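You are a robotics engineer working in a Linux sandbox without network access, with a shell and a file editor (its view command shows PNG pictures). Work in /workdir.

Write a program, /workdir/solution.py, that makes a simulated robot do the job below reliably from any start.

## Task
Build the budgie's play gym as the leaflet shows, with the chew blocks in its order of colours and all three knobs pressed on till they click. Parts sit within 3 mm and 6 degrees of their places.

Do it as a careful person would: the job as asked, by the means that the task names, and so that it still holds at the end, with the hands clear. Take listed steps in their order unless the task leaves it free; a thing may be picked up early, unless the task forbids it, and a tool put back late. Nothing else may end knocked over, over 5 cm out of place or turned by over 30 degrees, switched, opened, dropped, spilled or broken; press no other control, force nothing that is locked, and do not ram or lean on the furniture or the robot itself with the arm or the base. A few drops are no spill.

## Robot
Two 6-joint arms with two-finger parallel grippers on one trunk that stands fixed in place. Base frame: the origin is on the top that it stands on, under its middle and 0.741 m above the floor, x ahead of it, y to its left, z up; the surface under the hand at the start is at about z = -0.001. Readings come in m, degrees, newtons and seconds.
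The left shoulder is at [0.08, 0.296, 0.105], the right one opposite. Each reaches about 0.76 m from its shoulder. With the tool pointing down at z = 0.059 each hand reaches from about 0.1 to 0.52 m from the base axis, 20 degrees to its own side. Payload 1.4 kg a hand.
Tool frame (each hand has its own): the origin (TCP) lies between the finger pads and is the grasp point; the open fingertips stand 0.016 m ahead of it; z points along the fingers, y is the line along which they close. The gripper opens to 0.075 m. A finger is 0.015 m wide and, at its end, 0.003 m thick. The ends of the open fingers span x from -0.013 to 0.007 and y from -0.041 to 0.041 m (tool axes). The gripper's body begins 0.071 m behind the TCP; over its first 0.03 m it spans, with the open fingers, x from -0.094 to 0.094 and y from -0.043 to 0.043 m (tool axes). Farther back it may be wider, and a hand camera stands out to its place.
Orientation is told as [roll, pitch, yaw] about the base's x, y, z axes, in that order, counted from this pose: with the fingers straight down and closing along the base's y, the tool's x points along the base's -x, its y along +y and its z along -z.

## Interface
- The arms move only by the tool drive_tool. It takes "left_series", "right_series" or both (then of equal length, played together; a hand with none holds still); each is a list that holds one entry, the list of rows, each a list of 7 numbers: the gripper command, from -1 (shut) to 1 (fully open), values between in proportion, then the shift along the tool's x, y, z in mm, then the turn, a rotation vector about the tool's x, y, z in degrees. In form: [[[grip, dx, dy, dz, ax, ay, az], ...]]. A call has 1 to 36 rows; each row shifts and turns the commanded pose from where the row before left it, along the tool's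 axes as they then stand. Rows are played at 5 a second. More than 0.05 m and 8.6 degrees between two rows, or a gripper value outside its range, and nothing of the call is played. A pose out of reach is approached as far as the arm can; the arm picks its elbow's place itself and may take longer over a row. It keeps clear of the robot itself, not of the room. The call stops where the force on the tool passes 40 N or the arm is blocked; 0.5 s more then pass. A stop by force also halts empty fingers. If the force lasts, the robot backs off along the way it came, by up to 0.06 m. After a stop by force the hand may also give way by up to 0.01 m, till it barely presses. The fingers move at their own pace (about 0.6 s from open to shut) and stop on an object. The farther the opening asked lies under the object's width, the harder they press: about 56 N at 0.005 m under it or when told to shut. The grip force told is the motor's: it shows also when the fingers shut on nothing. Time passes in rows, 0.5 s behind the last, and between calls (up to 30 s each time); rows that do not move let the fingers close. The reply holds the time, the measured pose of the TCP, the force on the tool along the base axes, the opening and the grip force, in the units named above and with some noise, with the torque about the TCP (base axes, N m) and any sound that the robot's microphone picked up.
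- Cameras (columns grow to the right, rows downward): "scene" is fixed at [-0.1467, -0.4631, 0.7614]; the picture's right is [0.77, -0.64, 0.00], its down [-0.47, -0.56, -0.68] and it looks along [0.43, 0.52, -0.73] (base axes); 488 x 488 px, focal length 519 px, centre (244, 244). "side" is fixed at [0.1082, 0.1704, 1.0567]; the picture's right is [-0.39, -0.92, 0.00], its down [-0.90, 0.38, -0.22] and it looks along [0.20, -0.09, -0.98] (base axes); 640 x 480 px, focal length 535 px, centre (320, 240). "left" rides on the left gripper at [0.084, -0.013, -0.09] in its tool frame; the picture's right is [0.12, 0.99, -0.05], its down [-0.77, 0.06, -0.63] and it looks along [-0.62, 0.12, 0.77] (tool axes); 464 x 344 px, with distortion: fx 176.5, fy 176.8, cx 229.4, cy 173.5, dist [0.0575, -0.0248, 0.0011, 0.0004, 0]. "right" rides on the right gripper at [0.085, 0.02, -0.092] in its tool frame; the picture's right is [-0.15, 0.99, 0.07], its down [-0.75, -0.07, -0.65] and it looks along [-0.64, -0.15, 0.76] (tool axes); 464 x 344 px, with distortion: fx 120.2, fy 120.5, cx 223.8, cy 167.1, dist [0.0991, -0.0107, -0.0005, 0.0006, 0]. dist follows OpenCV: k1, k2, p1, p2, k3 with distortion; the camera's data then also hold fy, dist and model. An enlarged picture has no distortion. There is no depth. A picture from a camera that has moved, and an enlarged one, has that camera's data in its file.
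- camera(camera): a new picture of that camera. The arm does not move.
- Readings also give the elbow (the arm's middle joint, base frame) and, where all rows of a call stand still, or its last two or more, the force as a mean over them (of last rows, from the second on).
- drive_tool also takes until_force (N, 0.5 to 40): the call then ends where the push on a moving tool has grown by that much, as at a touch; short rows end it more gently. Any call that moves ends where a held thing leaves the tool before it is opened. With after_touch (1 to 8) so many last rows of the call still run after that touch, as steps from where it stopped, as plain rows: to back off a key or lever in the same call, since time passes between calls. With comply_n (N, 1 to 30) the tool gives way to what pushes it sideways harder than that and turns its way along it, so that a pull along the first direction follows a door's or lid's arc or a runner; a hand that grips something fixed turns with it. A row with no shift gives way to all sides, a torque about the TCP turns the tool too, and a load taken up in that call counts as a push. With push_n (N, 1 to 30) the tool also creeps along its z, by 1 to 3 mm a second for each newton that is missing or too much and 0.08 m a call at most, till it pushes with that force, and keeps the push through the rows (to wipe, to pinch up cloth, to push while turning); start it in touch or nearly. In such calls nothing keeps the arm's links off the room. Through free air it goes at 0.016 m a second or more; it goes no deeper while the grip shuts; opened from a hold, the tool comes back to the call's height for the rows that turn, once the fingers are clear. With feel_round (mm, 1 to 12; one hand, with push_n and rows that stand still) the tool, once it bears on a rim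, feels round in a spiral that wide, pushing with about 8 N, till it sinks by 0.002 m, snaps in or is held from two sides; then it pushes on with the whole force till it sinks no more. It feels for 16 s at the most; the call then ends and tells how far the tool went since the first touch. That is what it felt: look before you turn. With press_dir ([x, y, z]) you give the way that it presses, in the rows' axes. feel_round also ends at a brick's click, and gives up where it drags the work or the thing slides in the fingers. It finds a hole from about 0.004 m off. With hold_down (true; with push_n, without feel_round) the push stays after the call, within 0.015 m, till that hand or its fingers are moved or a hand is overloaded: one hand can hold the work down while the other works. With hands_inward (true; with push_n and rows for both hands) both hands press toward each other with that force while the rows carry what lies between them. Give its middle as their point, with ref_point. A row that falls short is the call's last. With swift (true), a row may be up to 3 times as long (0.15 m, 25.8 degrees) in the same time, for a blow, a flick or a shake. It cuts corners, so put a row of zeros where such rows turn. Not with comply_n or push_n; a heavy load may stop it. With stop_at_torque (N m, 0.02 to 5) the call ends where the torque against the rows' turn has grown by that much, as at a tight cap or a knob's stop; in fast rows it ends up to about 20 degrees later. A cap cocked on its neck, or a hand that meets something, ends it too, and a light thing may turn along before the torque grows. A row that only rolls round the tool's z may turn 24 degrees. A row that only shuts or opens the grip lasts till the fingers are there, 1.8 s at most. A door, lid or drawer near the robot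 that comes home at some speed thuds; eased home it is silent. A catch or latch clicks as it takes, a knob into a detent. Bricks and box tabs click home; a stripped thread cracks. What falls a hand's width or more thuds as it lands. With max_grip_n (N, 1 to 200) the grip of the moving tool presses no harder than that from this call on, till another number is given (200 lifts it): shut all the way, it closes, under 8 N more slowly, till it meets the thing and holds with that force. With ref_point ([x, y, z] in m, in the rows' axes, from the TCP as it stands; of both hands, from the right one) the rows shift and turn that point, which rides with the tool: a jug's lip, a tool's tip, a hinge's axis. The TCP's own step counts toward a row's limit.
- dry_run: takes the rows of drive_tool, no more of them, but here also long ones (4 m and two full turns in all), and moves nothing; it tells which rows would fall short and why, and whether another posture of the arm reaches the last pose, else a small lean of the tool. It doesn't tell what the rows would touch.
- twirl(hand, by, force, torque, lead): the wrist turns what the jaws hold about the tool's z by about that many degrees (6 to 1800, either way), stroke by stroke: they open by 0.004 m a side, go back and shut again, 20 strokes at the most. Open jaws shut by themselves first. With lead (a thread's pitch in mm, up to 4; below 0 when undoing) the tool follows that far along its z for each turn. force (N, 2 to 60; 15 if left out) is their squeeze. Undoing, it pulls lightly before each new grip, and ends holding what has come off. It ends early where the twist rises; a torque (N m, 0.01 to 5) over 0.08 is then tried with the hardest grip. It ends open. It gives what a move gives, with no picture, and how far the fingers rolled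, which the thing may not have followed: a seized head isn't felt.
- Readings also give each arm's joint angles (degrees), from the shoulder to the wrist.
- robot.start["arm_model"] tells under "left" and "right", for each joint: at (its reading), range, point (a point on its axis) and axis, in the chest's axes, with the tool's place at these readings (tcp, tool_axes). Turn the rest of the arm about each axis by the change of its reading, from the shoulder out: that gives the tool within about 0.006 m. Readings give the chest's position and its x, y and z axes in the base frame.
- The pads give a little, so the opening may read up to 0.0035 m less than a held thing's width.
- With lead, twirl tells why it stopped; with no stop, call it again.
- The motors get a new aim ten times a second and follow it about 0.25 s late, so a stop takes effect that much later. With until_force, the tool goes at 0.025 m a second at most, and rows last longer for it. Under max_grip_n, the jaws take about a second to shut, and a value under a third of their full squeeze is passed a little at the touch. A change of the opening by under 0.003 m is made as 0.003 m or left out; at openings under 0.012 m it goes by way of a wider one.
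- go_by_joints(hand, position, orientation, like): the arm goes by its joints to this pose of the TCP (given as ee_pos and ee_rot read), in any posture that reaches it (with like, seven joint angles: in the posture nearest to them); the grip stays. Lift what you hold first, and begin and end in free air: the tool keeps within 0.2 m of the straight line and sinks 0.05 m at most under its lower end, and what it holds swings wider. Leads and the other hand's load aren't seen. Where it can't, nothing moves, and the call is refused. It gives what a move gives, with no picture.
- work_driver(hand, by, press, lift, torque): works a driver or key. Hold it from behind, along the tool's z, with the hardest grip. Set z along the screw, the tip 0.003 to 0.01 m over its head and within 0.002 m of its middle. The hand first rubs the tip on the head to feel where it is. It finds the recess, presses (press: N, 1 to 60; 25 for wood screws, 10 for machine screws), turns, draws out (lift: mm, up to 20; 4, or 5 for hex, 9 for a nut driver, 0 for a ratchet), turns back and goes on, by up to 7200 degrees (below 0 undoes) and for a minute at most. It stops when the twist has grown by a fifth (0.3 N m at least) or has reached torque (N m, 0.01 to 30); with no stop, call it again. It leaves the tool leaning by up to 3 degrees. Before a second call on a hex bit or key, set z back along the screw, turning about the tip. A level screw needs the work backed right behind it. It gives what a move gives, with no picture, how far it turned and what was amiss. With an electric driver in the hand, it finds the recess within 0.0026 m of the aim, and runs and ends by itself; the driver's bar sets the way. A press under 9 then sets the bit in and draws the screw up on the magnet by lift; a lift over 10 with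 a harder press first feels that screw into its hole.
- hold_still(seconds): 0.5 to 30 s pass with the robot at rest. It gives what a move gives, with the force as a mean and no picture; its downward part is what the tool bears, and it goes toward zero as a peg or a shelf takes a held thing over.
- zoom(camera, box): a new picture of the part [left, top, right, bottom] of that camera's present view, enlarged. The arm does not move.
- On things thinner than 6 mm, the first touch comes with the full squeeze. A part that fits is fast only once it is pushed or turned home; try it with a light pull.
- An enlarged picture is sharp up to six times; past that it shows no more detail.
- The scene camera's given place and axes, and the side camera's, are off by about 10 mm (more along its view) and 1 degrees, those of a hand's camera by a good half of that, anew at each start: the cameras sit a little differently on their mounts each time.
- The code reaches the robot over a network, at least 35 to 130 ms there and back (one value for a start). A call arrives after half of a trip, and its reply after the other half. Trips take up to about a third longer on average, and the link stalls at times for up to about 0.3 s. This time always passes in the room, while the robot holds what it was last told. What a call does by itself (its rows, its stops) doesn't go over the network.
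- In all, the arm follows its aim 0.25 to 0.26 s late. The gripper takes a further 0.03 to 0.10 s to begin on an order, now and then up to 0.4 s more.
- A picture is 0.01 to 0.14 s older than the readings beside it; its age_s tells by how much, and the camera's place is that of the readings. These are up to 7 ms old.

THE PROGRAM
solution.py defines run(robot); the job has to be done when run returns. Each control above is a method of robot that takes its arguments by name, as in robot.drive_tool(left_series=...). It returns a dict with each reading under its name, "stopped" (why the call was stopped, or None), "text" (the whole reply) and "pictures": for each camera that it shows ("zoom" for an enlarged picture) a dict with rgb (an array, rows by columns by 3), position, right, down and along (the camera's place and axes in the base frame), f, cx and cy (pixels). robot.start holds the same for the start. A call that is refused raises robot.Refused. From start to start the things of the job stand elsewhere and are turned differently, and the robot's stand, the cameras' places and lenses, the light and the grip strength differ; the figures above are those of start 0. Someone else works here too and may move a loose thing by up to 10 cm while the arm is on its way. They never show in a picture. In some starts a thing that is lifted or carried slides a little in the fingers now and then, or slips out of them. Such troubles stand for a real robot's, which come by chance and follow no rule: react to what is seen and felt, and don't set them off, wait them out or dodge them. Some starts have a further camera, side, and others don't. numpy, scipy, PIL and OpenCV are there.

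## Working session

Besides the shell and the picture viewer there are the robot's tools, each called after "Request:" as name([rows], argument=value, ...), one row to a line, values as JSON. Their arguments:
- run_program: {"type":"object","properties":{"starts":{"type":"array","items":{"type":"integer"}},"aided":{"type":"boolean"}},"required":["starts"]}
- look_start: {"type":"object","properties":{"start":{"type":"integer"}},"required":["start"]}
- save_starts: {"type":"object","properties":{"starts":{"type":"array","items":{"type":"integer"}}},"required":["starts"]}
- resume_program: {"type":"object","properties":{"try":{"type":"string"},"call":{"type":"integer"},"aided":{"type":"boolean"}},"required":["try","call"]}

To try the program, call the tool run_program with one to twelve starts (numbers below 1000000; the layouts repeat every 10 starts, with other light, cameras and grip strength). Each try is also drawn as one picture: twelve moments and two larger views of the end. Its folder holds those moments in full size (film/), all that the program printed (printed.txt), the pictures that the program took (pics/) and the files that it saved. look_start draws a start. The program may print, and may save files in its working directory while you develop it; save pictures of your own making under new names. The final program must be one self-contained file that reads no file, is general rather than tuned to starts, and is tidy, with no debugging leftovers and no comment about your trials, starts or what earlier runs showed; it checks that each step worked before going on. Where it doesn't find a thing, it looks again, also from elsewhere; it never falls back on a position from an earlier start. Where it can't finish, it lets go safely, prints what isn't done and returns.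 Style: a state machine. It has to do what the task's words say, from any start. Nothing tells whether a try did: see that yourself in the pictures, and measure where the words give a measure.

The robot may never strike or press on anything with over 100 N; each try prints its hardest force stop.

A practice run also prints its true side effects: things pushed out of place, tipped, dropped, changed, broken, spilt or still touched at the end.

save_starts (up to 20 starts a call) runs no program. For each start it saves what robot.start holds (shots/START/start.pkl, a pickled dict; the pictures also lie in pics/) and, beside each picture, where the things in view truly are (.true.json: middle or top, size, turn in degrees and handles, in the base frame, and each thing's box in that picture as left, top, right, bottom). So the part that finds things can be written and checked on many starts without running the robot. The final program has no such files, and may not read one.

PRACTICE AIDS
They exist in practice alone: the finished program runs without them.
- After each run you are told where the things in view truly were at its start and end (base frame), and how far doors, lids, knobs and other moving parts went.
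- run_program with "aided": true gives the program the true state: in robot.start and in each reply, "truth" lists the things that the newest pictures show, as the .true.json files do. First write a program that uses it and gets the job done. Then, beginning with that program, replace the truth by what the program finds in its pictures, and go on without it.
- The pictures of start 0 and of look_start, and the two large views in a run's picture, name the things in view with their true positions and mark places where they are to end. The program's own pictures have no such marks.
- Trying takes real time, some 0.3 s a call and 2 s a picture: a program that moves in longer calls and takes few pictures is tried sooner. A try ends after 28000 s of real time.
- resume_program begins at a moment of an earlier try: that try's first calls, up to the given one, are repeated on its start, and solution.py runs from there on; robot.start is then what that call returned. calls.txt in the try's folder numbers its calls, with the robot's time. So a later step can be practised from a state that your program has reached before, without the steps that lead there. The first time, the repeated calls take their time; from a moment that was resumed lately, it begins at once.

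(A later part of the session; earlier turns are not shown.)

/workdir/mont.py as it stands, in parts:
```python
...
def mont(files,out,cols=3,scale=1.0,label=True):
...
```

Request:
run_program(starts=[180,181,182,183,184,185,186,187,188,189])

```text
start 180: the program ran to its end; ended at 997 s after 961 calls; force stops 0; side effects: none; picture: runs/040_start180/film.png
truly, at the start (base frame, m): play gym board middle [0.304, 0.16, 0.015], turned -174.0 degrees; swing post middle [0.485, 0.461, 0.103], turned -79.0 degrees; swing post middle [0.47, 0.34, 0.103], turned 99.0 degrees; top beam middle [0.214, 0.35, 0.006], turned 170.0 degrees; yellow swing middle [0.394, -0.272, 0.009], turned -78.0 degrees; ladder side middle [0.422, 0.407, 0.054], turned 83.0 degrees; ladder side middle [0.371, 0.413, 0.054], turned 83.0 degrees; ladder rung middle [0.162, 0.004, 0.006], turned -96.0 degrees; ladder rung middle [0.256, -0.044, 0.006], turned -99.0 degrees; ladder rung middle [0.204, -0.138, 0.006], turned -90.0 degrees; chew post middle [0.477, 0.4, 0.065], turned -113.0 degrees; orange chew block middle [0.447, -0.07, 0.009], turned -83.0 degrees; blue chew block middle [0.345, -0.116, 0.009], turned -23.0 degrees; green chew block middle [0.183, -0.315, 0.009], turned 71.0 degrees; pink chew block middle [0.502, -0.142, 0.009], turned -118.0 degrees; treat cup middle [0.398, -0.167, 0.017], turned -155.0 degrees
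truly, at the end (base frame, m): play gym board middle [0.304, 0.16, 0.015], turned -174.0 degrees; swing post middle [0.285, 0.098, 0.107], turned -140.0 degrees; swing post middle [0.427, 0.114, 0.107], turned 66.0 degrees; top beam middle [0.356, 0.106, 0.189], turned -174.0 degrees; yellow swing middle [0.356, 0.106, 0.147], turned -174.0 degrees; ladder side middle [0.352, 0.231, 0.061], turned -174.0 degrees; ladder side middle [0.359, 0.17, 0.061], turned -174.0 degrees; ladder rung middle [0.319, 0.196, 0.097], turned -174.0 degrees; ladder rung middle [0.392, 0.204, 0.048], turned -174.0 degrees; ladder rung middle [0.355, 0.201, 0.072], turned -174.0 degrees; chew post middle [0.207, 0.103, 0.069], turned -146.0 degrees; orange chew block middle [0.208, 0.103, 0.053], turned 6.0 degrees; blue chew block middle [0.208, 0.103, 0.072], turned 5.0 degrees; green chew block middle [0.207, 0.103, 0.09], turned -174.0 degrees; pink chew block middle [0.207, 0.103, 0.109], turned -83.0 degrees; treat cup middle [0.206, 0.193, 0.035], turned -113.0 degrees
The blocks go on in this order: orange, blue, green, pink
The play gym is built.

start 181: the program ran to its end; ended at 948 s after 868 calls; force stops 0; side effects: none; picture: runs/040_start181/film.png
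truly, at the start (base frame, m): play gym board middle [0.39, -0.235, 0.013], turned -69.0 degrees; swing post middle [0.438, 0.143, 0.095], turned 66.0 degrees; swing post middle [0.468, 0.034, 0.095], turned -122.0 degrees; top beam middle [0.144, -0.107, 0.004], turned -23.0 degrees; yellow swing middle [0.548, -0.481, 0.008], turned -52.0 degrees; ladder side middle [0.403, 0.075, 0.05], turned 105.0 degrees; ladder side middle [0.358, 0.062, 0.05], turned 105.0 degrees; ladder rung middle [0.252, -0.38, 0.005], turned -85.0 degrees; ladder rung middle [0.341, -0.453, 0.005], turned -58.0 degrees; ladder rung middle [0.414, -0.547, 0.005], turned -37.0 degrees; chew post middle [0.453, 0.088, 0.059], turned 86.0 degrees; orange chew block middle [0.546, -0.305, 0.007], turned -128.0 degrees; blue chew block middle [0.208, -0.582, 0.007], turned -78.0 degrees; green chew block middle [0.535, -0.372, 0.007], turned -72.0 degrees; pink chew block middle [0.189, -0.334, 0.007], turned 160.0 degrees; treat cup middle [0.406, -0.709, 0.015], turned -165.0 degrees
truly, at the end (base frame, m): play gym board middle [0.39, -0.235, 0.013], turned -69.0 degrees; swing post middle [0.449, -0.237, 0.098], turned 29.0 degrees; swing post middle [0.401, -0.115, 0.098], turned -129.0 degrees; top beam middle [0.425, -0.176, 0.173], turned -69.0 degrees; yellow swing middle [0.425, -0.175, 0.135], turned -69.0 degrees; ladder side middle [0.315, -0.209, 0.055], turned -69.0 degrees; ladder side middle [0.367, -0.189, 0.055], turned -69.0 degrees; ladder rung middle [0.354, -0.23, 0.088], turned -69.0 degrees; ladder rung middle [0.329, -0.168, 0.043], turned -69.0 degrees; ladder rung middle [0.341, -0.199, 0.066], turned -69.0 degrees; chew post middle [0.463, -0.307, 0.063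], turned 81.0 degrees; orange chew block middle [0.463, -0.307, 0.049], turned -158.0 degrees; blue chew block middle [0.463, -0.307, 0.065], turned 21.0 degrees; green chew block middle [0.463, -0.307, 0.082], turned -68.0 degrees; pink chew block middle [0.463, -0.307, 0.099], turned -158.0 degrees; treat cup middle [0.384, -0.33, 0.032], turned -124.0 degrees
The blocks go on in this order: orange, blue, green, pink
PICK: the block is not where it was
The play gym is built.

start 182: the program ran to its end; ended at 978 s after 917 calls; force stops 0; side effects: none; picture: runs/040_start182/film.png
truly, at the start (base frame, m): play gym board middle [0.247, 0.053, 0.013], turned -121.0 degrees; swing post middle [0.487, 0.243, 0.096], turned 108.0 degrees; swing post middle [0.501, 0.298, 0.096], turned 71.0 degrees; top beam middle [0.236, 0.301, 0.005], turned 133.0 degrees; yellow swing middle [0.403, -0.354, 0.008], turned -99.0 degrees; ladder side middle [0.451, 0.311, 0.05], turned 76.0 degrees; ladder side middle [0.405, 0.323, 0.05], turned 76.0 degrees; ladder rung middle [0.188, -0.157, 0.006], turned -80.0 degrees; ladder rung middle [0.304, -0.188, 0.006], turned -97.0 degrees; ladder rung middle [0.251, -0.254, 0.006], turned -78.0 degrees; chew post middle [0.516, 0.353, 0.06], turned 151.0 degrees; blue chew block middle [0.447, -0.146, 0.008], turned -107.0 degrees; orange chew block middle [0.43, -0.061, 0.008], turned 71.0 degrees; green chew block middle [0.346, -0.106, 0.008], turned 110.0 degrees; pink chew block middle [0.05, -0.109, 0.008], turned -100.0 degrees; treat cup middle [0.318, -0.311, 0.015], turned -110.0 degrees
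truly, at the end (base frame, m): play gym board middle [0.247, 0.053, 0.013], turned -121.0 degrees; swing post middle [0.351, 0.117, 0.099], turned 91.0 degrees; swing post middle [0.282, 0.004, 0.099], turned 24.0 degrees; top beam middle [0.316, 0.061, 0.175], turned -122.0 degrees; yellow swing middle [0.318, 0.06, 0.136], turned -122.0 degrees; ladder side middle [0.223, 0.129, 0.056], turned -121.0 degrees; ladder side middle [0.271, 0.099, 0.056], turned -121.0 degrees; ladder rung middle [0.264, 0.143, 0.044], turned -121.0 degrees; ladder rung middle [0.247, 0.114, 0.067], turned -121.0 degrees; ladder rung middle [0.23, 0.085, 0.089], turned 59.0 degrees; chew post middle [0.234, -0.05, 0.064], turned 105.0 degrees; blue chew block middle [0.234, -0.049, 0.049], turned -120.0 degrees; orange chew block middle [0.234, -0.049, 0.066], turned 59.0 degrees; green chew block middle [0.234, -0.05, 0.083], turned 149.0 degrees; pink chew block middle [0.234, -0.049, 0.1], turned -30.0 degrees; treat cup middle [0.167, 0.0, 0.032], turned -36.0 degrees
The blocks go on in this order: blue, orange, green, pink
PICK: the block is not where it was
The play gym is built.

start 183: the program ran to its end; ended at 899 s after 891 calls; force stops 0; side effects: none; picture: runs/040_start183/film.png
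truly, at the start (base frame, m): play gym board middle [0.349, 0.093, 0.007], turned -106.0 degrees; swing post middle [0.55, 0.273, 0.099], turned -58.0 degrees; swing post middle [0.567, 0.334, 0.099], turned 131.0 degrees; top beam middle [0.329, 0.441, -0.003], turned 154.0 degrees; yellow swing middle [0.379, -0.319, 0.001], turned -123.0 degrees; ladder side middle [0.511, 0.35, 0.048], turned 75.0 degrees; ladder side middle [0.46, 0.364, 0.048], turned 75.0 degrees; ladder rung middle [0.161, 0.037, -0.002], turned -90.0 degrees; ladder rung middle [0.293, -0.122, -0.002], turned -106.0 degrees; ladder rung middle [0.287, -0.186, -0.002], turned -93.0 degrees; chew post middle [0.584, 0.396, 0.059], turned 7.0 degrees; blue chew block middle [0.181, 0.112, 0.0], turned 104.0 degrees; orange chew block middle [0.24, -0.318, 0.0], turned 58.0 degrees; green chew block middle [0.299, -0.253, 0.0], turned -96.0 degrees; pink chew block middle [0.49, 0.062, 0.0], turned -105.0 degrees; treat cup middle [0.514, 0.152, 0.009], turned 24.0 degrees
truly, at the end (base frame, m): play gym board middle [0.349, 0.093, 0.007], turned -106.0 degrees; swing post middle [0.442, 0.193, 0.103], turned -90.0 degrees; swing post middle [0.401, 0.05, 0.103], turned 100.0 degrees; top beam middle [0.422, 0.121, 0.188], turned 74.0 degrees; yellow swing middle [0.421, 0.12, 0.144], turned -106.0 degrees; ladder side middle [0.3, 0.167, 0.054], turned -106.0 degrees; ladder side middle [0.361, 0.15, 0.054], turned -106.0 degrees; ladder rung middle [0.321, 0.121, 0.092], turned -106.0 degrees; ladder rung middle [0.34, 0.195, 0.041], turned -106.0 degrees; ladder rung middle [0.33, 0.158, 0.067], turned -106.0 degrees; chew post middle [0.365, -0.022, 0.063], turned -25.0 degrees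; blue chew block middle [0.365, -0.022, 0.047], turned 162.0 degrees; orange chew block middle [0.365, -0.021, 0.066], turned 73.0 degrees; green chew block middle [0.365, -0.022, 0.085], turned -17.0 degrees; pink chew block middle [0.365, -0.021, 0.104], turned -107.0 degrees; treat cup middle [0.278, 0.012, 0.028], turned 19.0 degrees
The blocks go on in this order: blue, orange, green, pink
PICK: the purple knob is not where it was
The play gym is built.

start 184: the program ran to its end; ended at 1084 s after 1086 calls; force stops 0; side effects: none; picture: runs/040_start184/film.png
truly, at the start (base frame, m): play gym board middle [0.36, 0.182, 0.009], turned -116.0 degrees; swing post middle [0.59, 0.502, 0.096], turned 13.0 degrees; swing post middle [0.564, 0.448, 0.096], turned 25.0 degrees; top beam middle [0.519, 0.202, 0.0], turned 85.0 degrees; yellow swing middle [0.359, -0.195, 0.003], turned -76.0 degrees; ladder side middle [0.514, 0.472, 0.048], turned 64.0 degrees; ladder side middle [0.469, 0.493, 0.048], turned 64.0 degrees; ladder rung middle [0.282, -0.005, 0.0], turned -97.0 degrees; ladder rung middle [0.256, -0.042, 0.0], turned -117.0 degrees; ladder rung middle [0.24, -0.089, 0.0], turned -95.0 degrees; chew post middle [0.538, 0.394, 0.058], turned 115.0 degrees; blue chew block middle [0.443, -0.081, 0.003], turned -137.0 degrees; orange chew block middle [0.345, -0.081, 0.003], turned 157.0 degrees; green chew block middle [0.464, 0.083, 0.003], turned 153.0 degrees; pink chew block middle [0.501, -0.151, 0.003], turned 70.0 degrees; treat cup middle [0.134, 0.158, 0.011], turned -12.0 degrees
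truly, at the end (base frame, m): play gym board middle [0.36, 0.182, 0.009], turned -116.0 degrees; swing post middle [0.401, 0.134, 0.1], turned -34.0 degrees; swing post middle [0.463, 0.26, 0.1], turned -17.0 degrees; top beam middle [0.432, 0.197, 0.18], turned 64.0 degrees; yellow swing middle [0.433, 0.195, 0.139], turned -116.0 degrees; ladder side middle [0.326, 0.259, 0.054], turned -116.0 degrees; ladder side middle [0.38, 0.233, 0.054], turned -116.0 degrees; ladder rung middle [0.337, 0.214, 0.089], turned -116.0 degrees; ladder rung middle [0.368, 0.278, 0.041], turned -116.0 degrees; ladder rung middle [0.353, 0.246, 0.065], turned -116.0 degrees; chew post middle [0.357, 0.072, 0.062], turned 55.0 degrees; blue chew block middle [0.357, 0.072, 0.047], turned -116.0 degrees; orange chew block middle [0.357, 0.072, 0.065], turned 155.0 degrees; green chew block middle [0.357, 0.072, 0.083], turned 155.0 degrees; pink chew block middle [0.357, 0.072, 0.101], turned 154.0 degrees; treat cup middle [0.282, 0.118, 0.029], turned -48.0 degrees
The blocks go on in this order: blue, orange, green, pink
The play gym is built.

start 185: the program ran to its end; ended at 1033 s after 884 calls; force stops 0; side effects: none; picture: runs/040_start185/film.png
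truly, at the start (base frame, m): play gym board middle [0.224, 0.109, 0.004], turned 168.0 degrees; swing post middle [0.544, 0.472, 0.087], turned -89.0 degrees; swing post middle [0.531, 0.36, 0.087], turned -73.0 degrees; top beam middle [0.23, 0.423, -0.004], turned 159.0 degrees; yellow swing middle [0.441, -0.232, 0.0], turned -97.0 degrees; ladder side middle [0.486, 0.422, 0.041], turned 83.0 degrees; ladder side middle [0.439, 0.427, 0.041], turned 83.0 degrees; ladder rung middle [0.268, -0.032, -0.003], turned -110.0 degrees; ladder rung middle [0.216, -0.082, -0.003], turned -81.0 degrees; ladder rung middle [0.209, -0.188, -0.003], turned -124.0 degrees; chew post middle [0.538, 0.416, 0.051], turned -11.0 degrees; orange chew block middle [0.562, -0.127, -0.001], turned -85.0 degrees; blue chew block middle [0.309, -0.155, -0.001], turned -163.0 degrees; green chew block middle [0.384, -0.139, -0.001], turned 82.0 degrees; pink chew block middle [0.49, -0.114, -0.001], turned 156.0 degrees; treat cup middle [0.121, -0.044, 0.006], turned -56.0 degrees
truly, at the end (base frame, m): play gym board middle [0.225, 0.109, 0.004], turned 168.0 degrees; swing post middle [0.19, 0.06, 0.091], turned -169.0 degrees; swing post middle [0.32, 0.033, 0.091], turned -126.0 degrees; top beam middle [0.255, 0.047, 0.166], turned 168.0 degrees; yellow swing middle [0.255, 0.046, 0.127], turned 168.0 degrees; ladder side middle [0.287, 0.158, 0.047], turned 168.0 degrees; ladder side middle [0.276, 0.102, 0.047], turned 168.0 degrees; ladder rung middle [0.315, 0.123, 0.035], turned 169.0 degrees; ladder rung middle [0.248, 0.138, 0.081], turned -11.0 degrees; ladder rung middle [0.282, 0.13, 0.058], turned -11.0 degrees; chew post middle [0.123, 0.086, 0.055], turned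 -44.0 degrees; orange chew block middle [0.123, 0.086, 0.04], turned -100.0 degrees; blue chew block middle [0.123, 0.086, 0.057], turned -102.0 degrees; green chew block middle [0.123, 0.086, 0.074], turned 169.0 degrees; pink chew block middle [0.123, 0.086, 0.092], turned 169.0 degrees; treat cup middle [0.147, 0.166, 0.023], turned 7.0 degrees
The blocks go on in this order: orange, blue, green, pink
The play gym is built.

start 186: the program ran to its end; ended at 1094 s after 1049 calls; force stops 0; side effects: none; picture: runs/040_start186/film.png
truly, at the start (base frame, m): play gym board middle [0.334, -0.186, 0.009], turned -96.0 degrees; swing post middle [0.447, 0.118, 0.099], turned 134.0 degrees; swing post middle [0.435, -0.005, 0.099], turned -57.0 degrees; top beam middle [0.1, -0.066, 0.0], turned 111.0 degrees; yellow swing middle [0.462, -0.593, 0.004], turned -132.0 degrees; ladder side middle [0.385, 0.062, 0.049], turned 84.0 degrees; ladder side middle [0.334, 0.067, 0.049], turned 84.0 degrees; ladder rung middle [0.257, -0.405, 0.001], turned -88.0 degrees; ladder rung middle [0.34, -0.456, 0.001], turned -84.0 degrees; ladder rung middle [0.355, -0.489, 0.001], turned -77.0 degrees; chew post middle [0.441, 0.057, 0.06], turned 123.0 degrees; orange chew block middle [0.647, -0.497, 0.003], turned -158.0 degrees; blue chew block middle [0.463, -0.139, 0.003], turned 100.0 degrees; green chew block middle [0.182, -0.217, 0.003], turned 171.0 degrees; pink chew block middle [0.434, -0.428, 0.003], turned -130.0 degrees; treat cup middle [0.246, -0.522, 0.011], turned 18.0 degrees
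truly, at the end (base frame, m): play gym board middle [0.334, -0.186, 0.009], turned -96.0 degrees; swing post middle [0.391, -0.217, 0.103], turned 103.0 degrees; swing post middle [0.406, -0.075, 0.103], turned -74.0 degrees; top beam middle [0.398, -0.146, 0.185], turned 84.0 degrees; yellow swing middle [0.399, -0.146, 0.143], turned -96.0 degrees; ladder side middle [0.275, -0.123, 0.056], turned -96.0 degrees; ladder side middle [0.336, -0.129, 0.056], turned -96.0 degrees; ladder rung middle [0.309, -0.089, 0.043], turned -97.0 degrees; ladder rung middle [0.302, -0.163, 0.092], turned -96.0 degrees; ladder rung middle [0.306, -0.126, 0.067], turned -96.0 degrees; chew post middle [0.369, -0.292, 0.064], turned 120.0 degrees; orange chew block middle [0.37, -0.293, 0.048], turned 174.0 degrees; blue chew block middle [0.369, -0.293, 0.067], turned -5.0 degrees; green chew block middle [0.369, -0.293, 0.085], turned 84.0 degrees; pink chew block middle [0.369, -0.293, 0.104], turned 174.0 degrees; treat cup middle [0.28, -0.274, 0.03], turned 45.0 degrees
The blocks go on in this order: orange, blue, green, pink
The play gym is built.

start 187: the program ran to its end; ended at 1102 s after 1029 calls; force stops 0; side effects: none; picture: runs/040_start187/film.png
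truly, at the start (base frame, m): play gym board middle [0.344, 0.089, 0.013], turned -103.0 degrees; swing post middle [0.519, 0.313, 0.099], turned -146.0 degrees; swing post middle [0.493, 0.259, 0.099], turned 129.0 degrees; top beam middle [0.203, 0.303, 0.004], turned -84.0 degrees; yellow swing middle [0.388, -0.318, 0.008], turned -64.0 degrees; ladder side middle [0.47, 0.337, 0.052], turned 64.0 degrees; ladder side middle [0.426, 0.359, 0.052], turned 64.0 degrees; ladder rung middle [0.309, -0.102, 0.005], turned -126.0 degrees; ladder rung middle [0.25, -0.14, 0.005], turned -92.0 degrees; ladder rung middle [0.264, -0.192, 0.005], turned -99.0 degrees; chew post middle [0.545, 0.367, 0.062], turned 59.0 degrees; orange chew block middle [0.395, -0.175, 0.007], turned -122.0 degrees; blue chew block middle [0.023, -0.086, 0.007], turned 116.0 degrees; green chew block middle [0.25, -0.244, 0.007], turned 44.0 degrees; pink chew block middle [0.166, 0.01, 0.007], turned 124.0 degrees; treat cup middle [0.146, -0.148, 0.015], turned 8.0 degrees
truly, at the end (base frame, m): play gym board middle [0.344, 0.089, 0.013], turned -103.0 degrees; swing post middle [0.395, 0.053, 0.103], turned 165.0 degrees; swing post middle [0.425, 0.188, 0.103], turned 129.0 degrees; top beam middle [0.41, 0.12, 0.183], turned 77.0 degrees; yellow swing middle [0.411, 0.119, 0.142], turned -103.0 degrees; ladder side middle [0.295, 0.157, 0.058], turned -103.0 degrees; ladder side middle [0.352, 0.144, 0.058], turned -102.0 degrees; ladder rung middle [0.324, 0.15, 0.069], turned -103.0 degrees; ladder rung middle [0.331, 0.185, 0.045], turned -103.0 degrees; ladder rung middle [0.317, 0.115, 0.093], turned -103.0 degrees; chew post middle [0.366, -0.017, 0.066], turned 45.0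 degrees; orange chew block middle [0.366, -0.017, 0.051], turned -99.0 degrees; blue chew block middle [0.366, -0.017, 0.069], turned -102.0 degrees; green chew block middle [0.366, -0.017, 0.087], turned 169.0 degrees; pink chew block middle [0.366, -0.017, 0.104], turned 169.0 degrees; treat cup middle [0.283, 0.01, 0.033], turned 26.0 degrees
The blocks go on in this order: orange, blue, green, pink
SHOVE: the block is not where it was
The play gym is built.

start 188: the program ran to its end; ended at 1528 s after 1223 calls; force stops 0; side effects: none; picture: runs/040_start188/film.png
truly, at the start (base frame, m): play gym board middle [0.376, 0.131, 0.014], turned -109.0 degrees; swing post middle [0.477, 0.358, 0.098], turned -45.0 degrees; swing post middle [0.453, 0.305, 0.098], turned 82.0 degrees; top beam middle [0.202, 0.283, 0.005], turned -129.0 degrees; yellow swing middle [0.43, -0.293, 0.009], turned -119.0 degrees; ladder side middle [0.429, 0.38, 0.052], turned 65.0 degrees; ladder side middle [0.385, 0.4, 0.052], turned 65.0 degrees; ladder rung middle [0.21, -0.039, 0.006], turned -87.0 degrees; ladder rung middle [0.302, -0.099, 0.006], turned -99.0 degrees; ladder rung middle [0.201, -0.177, 0.006], turned -124.0 degrees; chew post middle [0.502, 0.411, 0.062], turned -128.0 degrees; orange chew block middle [0.544, -0.131, 0.008], turned 16.0 degrees; blue chew block middle [0.189, 0.178, 0.008], turned 110.0 degrees; green chew block middle [0.295, -0.202, 0.008], turned -179.0 degrees; pink chew block middle [0.303, -0.3, 0.008], turned -96.0 degrees; treat cup middle [0.091, 0.045, 0.016], turned 130.0 degrees
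truly, at the end (base frame, m): play gym board middle [0.376, 0.131, 0.014], turned -109.0 degrees; swing post middle [0.421, 0.089, 0.102], turned -85.0 degrees; swing post middle [0.465, 0.218, 0.102], turned 60.0 degrees; top beam middle [0.443, 0.154, 0.18], turned 71.0 degrees; yellow swing middle [0.453, 0.181, 0.128], turned -125.0 degrees; ladder side middle [0.334, 0.201, 0.058], turned -109.0 degrees; ladder side middle [0.389, 0.182, 0.058], turned -109.0 degrees; ladder rung middle [0.373, 0.225, 0.045], turned -109.0 degrees; ladder rung middle [0.35, 0.159, 0.092], turned -109.0 degrees; ladder rung middle [0.362, 0.191, 0.069], turned -109.0 degrees; chew post middle [0.385, 0.024, 0.065], turned -138.0 degrees; orange chew block middle [0.386, 0.024, 0.051], turned 70.0 degrees; blue chew block middle [0.386, 0.024, 0.068], turned 70.0 degrees; green chew block middle [0.386, 0.024, 0.086], turned -111.0 degrees; pink chew block middle [0.386, 0.024, 0.103], turned -18.0 degrees; treat cup middle [0.307, 0.06, 0.033], turned 113.0 degrees
The blocks go on in this order: orange, blue, green, pink
PICK: the block is not where it was
FIT: the board is not where it was
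FIT: the board is not where it was
FIT: the swing is not seen to sit in the fingers as it did
SURVEY: the swing is not where it was
SURVEY: no swing is to be found
SURVEY: no swing is to be found
SURVEY: no swing is to be found
SURVEY: no swing is to be found
SURVEY: no swing is to be found
Not done: swing

start 189: the program ran to its end; ended at 1550 s after 1339 calls; force stops 0; side effects: none; picture: runs/040_start189/film.png
truly, at the start (base frame, m): play gym board middle [0.247, -0.117, 0.01], turned -173.0 degrees; swing post middle [0.432, 0.19, 0.098], turned -8.0 degrees; swing post middle [0.462, 0.071, 0.098], turned 52.0 degrees; top beam middle [0.129, 0.114, 0.0], turned 179.0 degrees; yellow swing middle [0.464, -0.497, 0.004], turned -130.0 degrees; ladder side middle [0.392, 0.117, 0.049], turned 104.0 degrees; ladder side middle [0.343, 0.104, 0.049], turned 104.0 degrees; ladder rung middle [0.289, -0.27, 0.001], turned -91.0 degrees; ladder rung middle [0.307, -0.375, 0.001], turned -106.0 degrees; ladder rung middle [0.371, -0.437, 0.001], turned -90.0 degrees; chew post middle [0.447, 0.13, 0.06], turned -175.0 degrees; blue chew block middle [0.262, -0.47, 0.004], turned 86.0 degrees; orange chew block middle [0.242, -0.388, 0.004], turned 135.0 degrees; green chew block middle [0.154, -0.582, 0.004], turned 88.0 degrees; pink chew block middle [0.394, -0.605, 0.004], turned -110.0 degrees; treat cup middle [0.139, -0.453, 0.012], turned -79.0 degrees
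truly, at the end (base frame, m): play gym board middle [0.264, -0.091, 0.01], turned -165.0 degrees; swing post middle [0.255, -0.155, 0.102], turned -49.0 degrees; swing post middle [0.392, -0.118, 0.102], turned 38.0 degrees; top beam middle [0.324, -0.136, 0.184], turned -165.0 degrees; yellow swing middle [0.323, -0.136, 0.142], turned -165.0 degrees; ladder side middle [0.301, -0.014, 0.056], turned -165.0 degrees; ladder side middle [0.317, -0.073, 0.056], turned -165.0 degrees; ladder rung middle [0.309, -0.043, 0.067], turned 15.0 degrees; ladder rung middle [0.274, -0.053, 0.092], turned 15.0 degrees; ladder rung middle [0.344, -0.033, 0.043], turned 16.0 degrees; chew post middle [0.177, -0.163, 0.064], turned 99.0 degrees; blue chew block middle [0.178, -0.163, 0.048], turned 108.0 degrees; orange chew block middle [0.178, -0.163, 0.067], turned -160.0 degrees; green chew block middle [0.178, -0.163, 0.085], turned -160.0 degrees; pink chew block middle [0.178, -0.163, 0.103], turned -70.0 degrees; treat cup middle [0.161, -0.074, 0.03], turned 4.0 degrees
The blocks go on in this order: blue, orange, green, pink
PICK: the swing is not where it was
FIT: the swing is not seen to sit in the fingers as it did
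SET_DOWN: the swing is not where it was
SURVEY: no swing is to be found
SURVEY: no swing is to be found
SURVEY: no swing is to be found
SURVEY: no swing is to be found
SURVEY: no swing is to be found
SURVEY: no swing is to be found
Not done: swing
```

View /workdir/runs/040_start188/film.png

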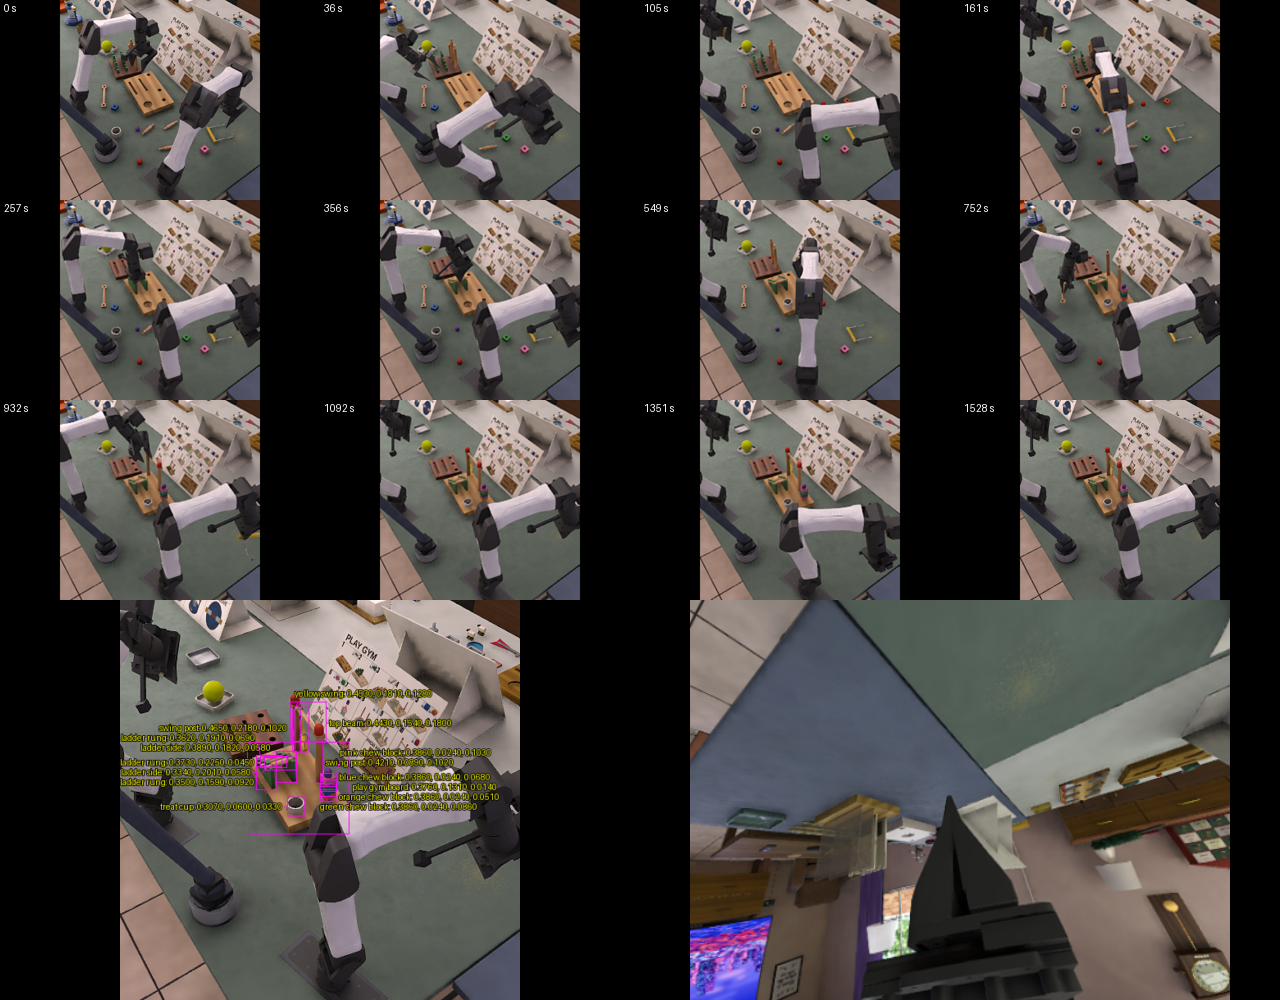

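```bash
cd /workdir; ls runs/040_start188/pics | grep png | tail -330 | awk 'NR%12==1' | tr '\n' ' '; ls runs/040_start188/pics | wc -l; cat mont.py; cat runs/040_start188/pics/$(ls runs/040_start188/pics | grep json | tail -1); ls runs/040_start188/film
```

```text
322_zoom.png 343_zoom.png 365_zoom.png 387_zoom.png 418_zoom.png 450_zoom.png 478_zoom.png 508_zoom.png 539_zoom.png 570_zoom.png 595_zoom.png 621_zoom.png 648_zoom.png 674_zoom.png 695_zoom.png 719_zoom.png 740_zoom.png 770_zoom.png 789_zoom.png 810_zoom.png 835_zoom.png 860_zoom.png 883_zoom.png 913_zoom.png 936_zoom.png 952_zoom.png 968_zoom.png 988_zoom.png 1270
import sys,cv2,numpy as np
def mont(files,out,cols=3,scale=1.0,label=True):
    ims=[cv2.imread(f) if isinstance(f,str) else f for f in files]
    ims=[cv2.resize(i,None,fx=scale,fy=scale,interpolation=cv2.INTER_CUBIC if scale>1 else cv2.INTER_AREA) for i in ims]
    h=max(i.shape[0] for i in ims);w=max(i.shape[1] for i in ims)
    rows=(len(ims)+cols-1)//cols
    M=np.zeros((rows*h,cols*w,3),np.uint8)
    for k,i in enumerate(ims):
        r,c=divmod(k,cols)
        M[r*h:r*h+i.shape[0],c*w:c*w+i.shape[1]]=i
        if label and isinstance(files[k],str): cv2.putText(M,files[k][-34:],(c*w+3,r*h+12),0,0.42,(0,255,255),1)
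    cv2.imwrite(out,M)
if __name__=='__main__':
    mont(sys.argv[4:],sys.argv[1],int(sys.argv[2]),float(sys.argv[3]))
{"position": [0.3435, -0.1182, 0.0832], "right": [0.9336, 0.3286, 0.1428], "down": [-0.0088, -0.3773, 0.926], "along": [0.3582, -0.8659, -0.3493], "f": 379.5, "cx": 387.1, "cy": 152.3, "age_s": 0.075}00_0s.png
01_36s.png
02_105s.png
03_161s.png
04_257s.png
05_356s.png
06_549s.png
07_752s.png
08_932s.png
09_1092s.png
10_1351s.png
11_1528s.png
```

```bash
cd /workdir && cat > cs.sh <<'E'
#!/bin/bash
# cs.sh run t0 t1 : compact call list
awk -v a=$2 -v b=$3 '$2>=a&&$2<=b{k=substr($4,1,1); if(k!=p){printf " %s%s@%d",k,$1,$2} p=k} END{print ""}' runs/$1/calls.txt
E
cat > pm.sh <<'E'
#!/bin/bash
r=$1;c=$2;s=$3;shift 3;f=""
for i in "$@"; do f="$f runs/$r/pics/${i}_zoom.png"; done
python3 mont.py v/a.png $c $s $f
E
chmod +x cs.sh pm.sh; sed -i 's/files\[k\]\[-34:\]/files[k].split("\/")[-1]/' mont.py; ./cs.sh 040_start188 840 1100; ./cs.sh 040_start189 900 1250
```

```text
 d817@841 z821@845 d822@848 z823@848 d827@851 z828@851 d830@853 z832@854 d834@856 z840@862 d842@864 z844@866 d847@872 z849@876 d850@878 z851@878 d852@880 z857@885 d858@891 z859@891 d864@895 z866@896 d870@900 z874@903 d878@907 z883@919 d887@927 z888@927 d892@932 z893@932 d897@936 z898@936 d902@942 z904@948 d909@952 z910@953 d914@957 z915@957 d919@961 z924@973 d928@980 z929@980 d933@990 z934@990 d937@993 z938@994 d941@1000 z943@1003 d944@1006 z950@1014 d951@1017 z952@1017 d953@1018 z958@1024 d959@1031 z960@1031 d965@1035 z966@1035 d970@1039 z971@1039 d975@1042 z976@1042 d980@1045 z981@1045 d985@1050 g991@1060 d992@1061 z995@1066 d1002@1074 z1003@1074 d1005@1078 z1007@1081 d1008@1085 z1010@1088 d1011@1092 z1013@1097
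 d923@900 z927@904 d928@911 z929@911 d930@913 z937@929 d938@931 z939@931 d940@932 z945@938 d946@944 z947@944 d952@948 z956@951 d960@956 z964@958 d968@962 z971@964 d975@966 z978@969 d982@972 z986@975 d990@977 z993@979 d997@981 z1000@983 d1004@986 z1008@989 d1012@992 z1015@994 d1019@996 z1022@998 d1026@1007 z1030@1010 d1034@1021 g1040@1030 d1041@1031 z1044@1036 d1048@1041 z1049@1041 d1051@1044 z1052@1044 d1055@1049 z1057@1051 d1059@1055 z1061@1059 d1064@1064 z1066@1067 d1067@1070 z1068@1070 d1070@1075 z1071@1075 d1073@1078 z1074@1078 d1076@1082 z1077@1082 d1080@1089 z1081@1089 d1083@1094 z1084@1094 d1086@1098 z1087@1098 d1088@1099 z1091@1105 d1095@1111 z1096@1111 d1098@1116 z1100@1118 d1101@1123 z1102@1123 d1103@1129 z1104@1129 d1105@1132 z1107@1137 d1108@1142 z1110@1147 d1112@1153 z1114@1161 d1117@1170 z1118@1170 d1119@1173 z1121@1179 d1123@1185 z1125@1189 d1126@1193 z1128@1196 d1129@1199 z1130@1199 d1133@1201 z1136@1205 d1140@1210 z1141@1211 d1143@1215 z1145@1218 d1147@1222 z1149@1225 d1152@1228 z1153@1228 d1156@1231 z1157@1231 d1160@1236 z1162@1239 d1164@1242 z1166@1246
```

```bash
cd /workdir && ./pm.sh 040_start188 5 0.7 857 859 860 861 866 867 868 874 875 876 877 938 950 952 958 960 961 962 966 967 971 972 976 977 981 982 983 984 995 1003
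```

```text
[ WARN:0@0.009] global loadsave.cpp:275 findDecoder imread_('runs/040_start188/pics/857_zoom.png'): can't open/read file: check file path/integrity
[ WARN:0@0.030] global loadsave.cpp:275 findDecoder imread_('runs/040_start188/pics/867_zoom.png'): can't open/read file: check file path/integrity
[ WARN:0@0.030] global loadsave.cpp:275 findDecoder imread_('runs/040_start188/pics/868_zoom.png'): can't open/read file: check file path/integrity
[ WARN:0@0.044] global loadsave.cpp:275 findDecoder imread_('runs/040_start188/pics/877_zoom.png'): can't open/read file: check file path/integrity
[ WARN:0@0.044] global loadsave.cpp:275 findDecoder imread_('runs/040_start188/pics/938_zoom.png'): can't open/read file: check file path/integrity
[ WARN:0@0.068] global loadsave.cpp:275 findDecoder imread_('runs/040_start188/pics/961_zoom.png'): can't open/read file: check file path/integrity
[ WARN:0@0.073] global loadsave.cpp:275 findDecoder imread_('runs/040_start188/pics/966_zoom.png'): can't open/read file: check file path/integrity
[ WARN:0@0.077] global loadsave.cpp:275 findDecoder imread_('runs/040_start188/pics/971_zoom.png'): can't open/read file: check file path/integrity
[ WARN:0@0.077] global loadsave.cpp:275 findDecoder imread_('runs/040_start188/pics/972_zoom.png'): can't open/read file: check file path/integrity
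[ WARN:0@0.101] global loadsave.cpp:275 findDecoder imread_('runs/040_start188/pics/984_zoom.png'): can't open/read file: check file path/integrity
[ WARN:0@0.101] global loadsave.cpp:275 findDecoder imread_('runs/040_start188/pics/995_zoom.png'): can't open/read file: check file path/integrity
Traceback (most recent call last):
  File "/workdir/mont.py", line 14, in <module>
    mont(sys.argv[4:],sys.argv[1],int(sys.argv[2]),float(sys.argv[3]))
    ~~~~^^^^^^^^^^^^^^^^^^^^^^^^^^^^^^^^^^^^^^^^^^^^^^^^^^^^^^^^^^^^^^
  File "/workdir/mont.py", line 4, in mont
    ims=[cv2.resize(i,None,fx=scale,fy=scale,interpolation=cv2.INTER_CUBIC if scale>1 else cv2.INTER_AREA) for i in ims]
         ~~~~~~~~~~^^^^^^^^^^^^^^^^^^^^^^^^^^^^^^^^^^^^^^^^^^^^^^^^^^^^^^^^^^^^^^^^^^^^^^^^^^^^^^^^^^^^^^^
cv2.error: OpenCV(4.12.0) /io/opencv/modules/imgproc/src/resize.cpp:4208: error: (-215:Assertion failed) !ssize.empty() in function 'resize'
```

View /workdir/v/a.png

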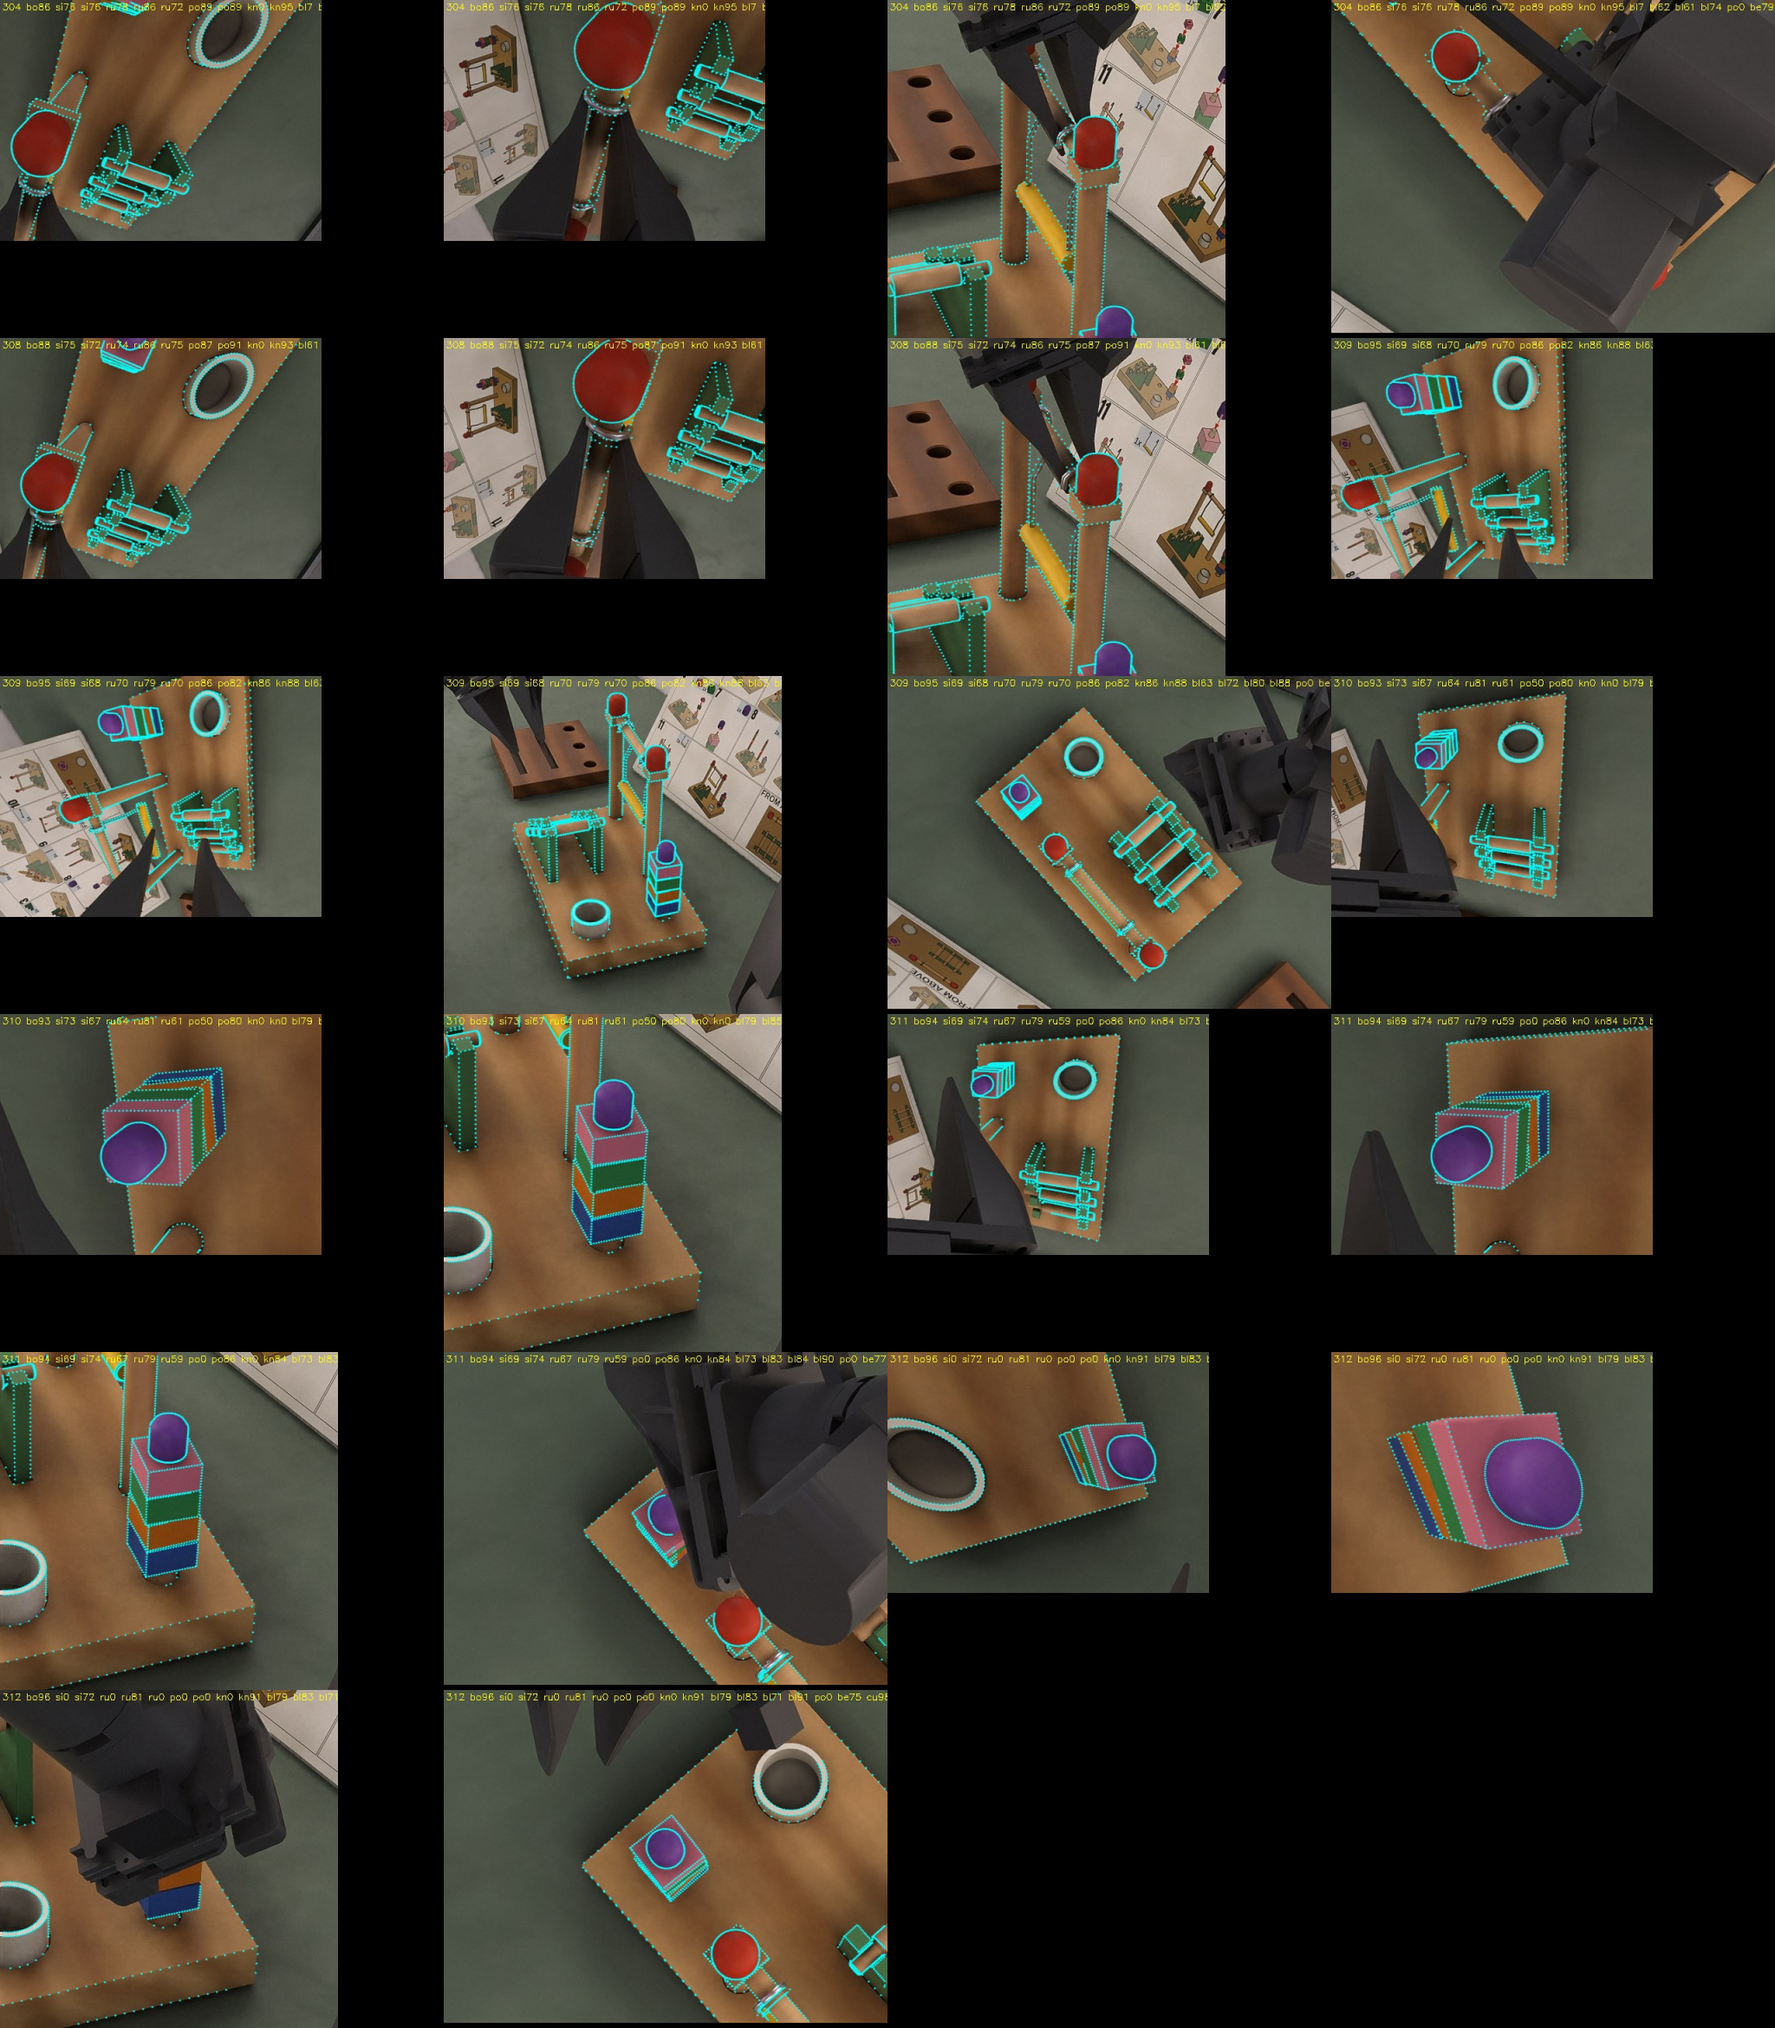

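```bash
cd /workdir && cat > pm.py <<'E'
import sys,glob,cv2,os
from mont import mont
r,c,s=sys.argv[1:4];d='runs/'+r
calls=[int(l.split()[0]) for l in open(d+'/calls.txt') if l.split()[-1]=='zoom']
pics=sorted(glob.glob(d+'/pics/*_zoom.png'),key=lambda p:int(os.path.basename(p).split('_')[0]))
assert len(calls)==len(pics),(len(calls),len(pics))
m=dict(zip(calls,pics));ims=[]
for i in sys.argv[4:]:
    if int(i) in m:
        im=cv2.imread(m[int(i)]);im=cv2.resize(im,None,fx=344/im.shape[0],fy=344/im.shape[0],interpolation=cv2.INTER_AREA);cv2.putText(im,i,(3,22),0,.8,(0,255,255),2);ims.append(im)
mont(ims,'v/a.png',int(c),float(s))
E
rm v/a.png; python3 pm.py 040_start188 5 0.7 857 859 860 861 866 867 874 875 876 938 950 958 960 961 966 967 971 972 976 977 981 982 983 995 1003
```

```text
(no output)
```

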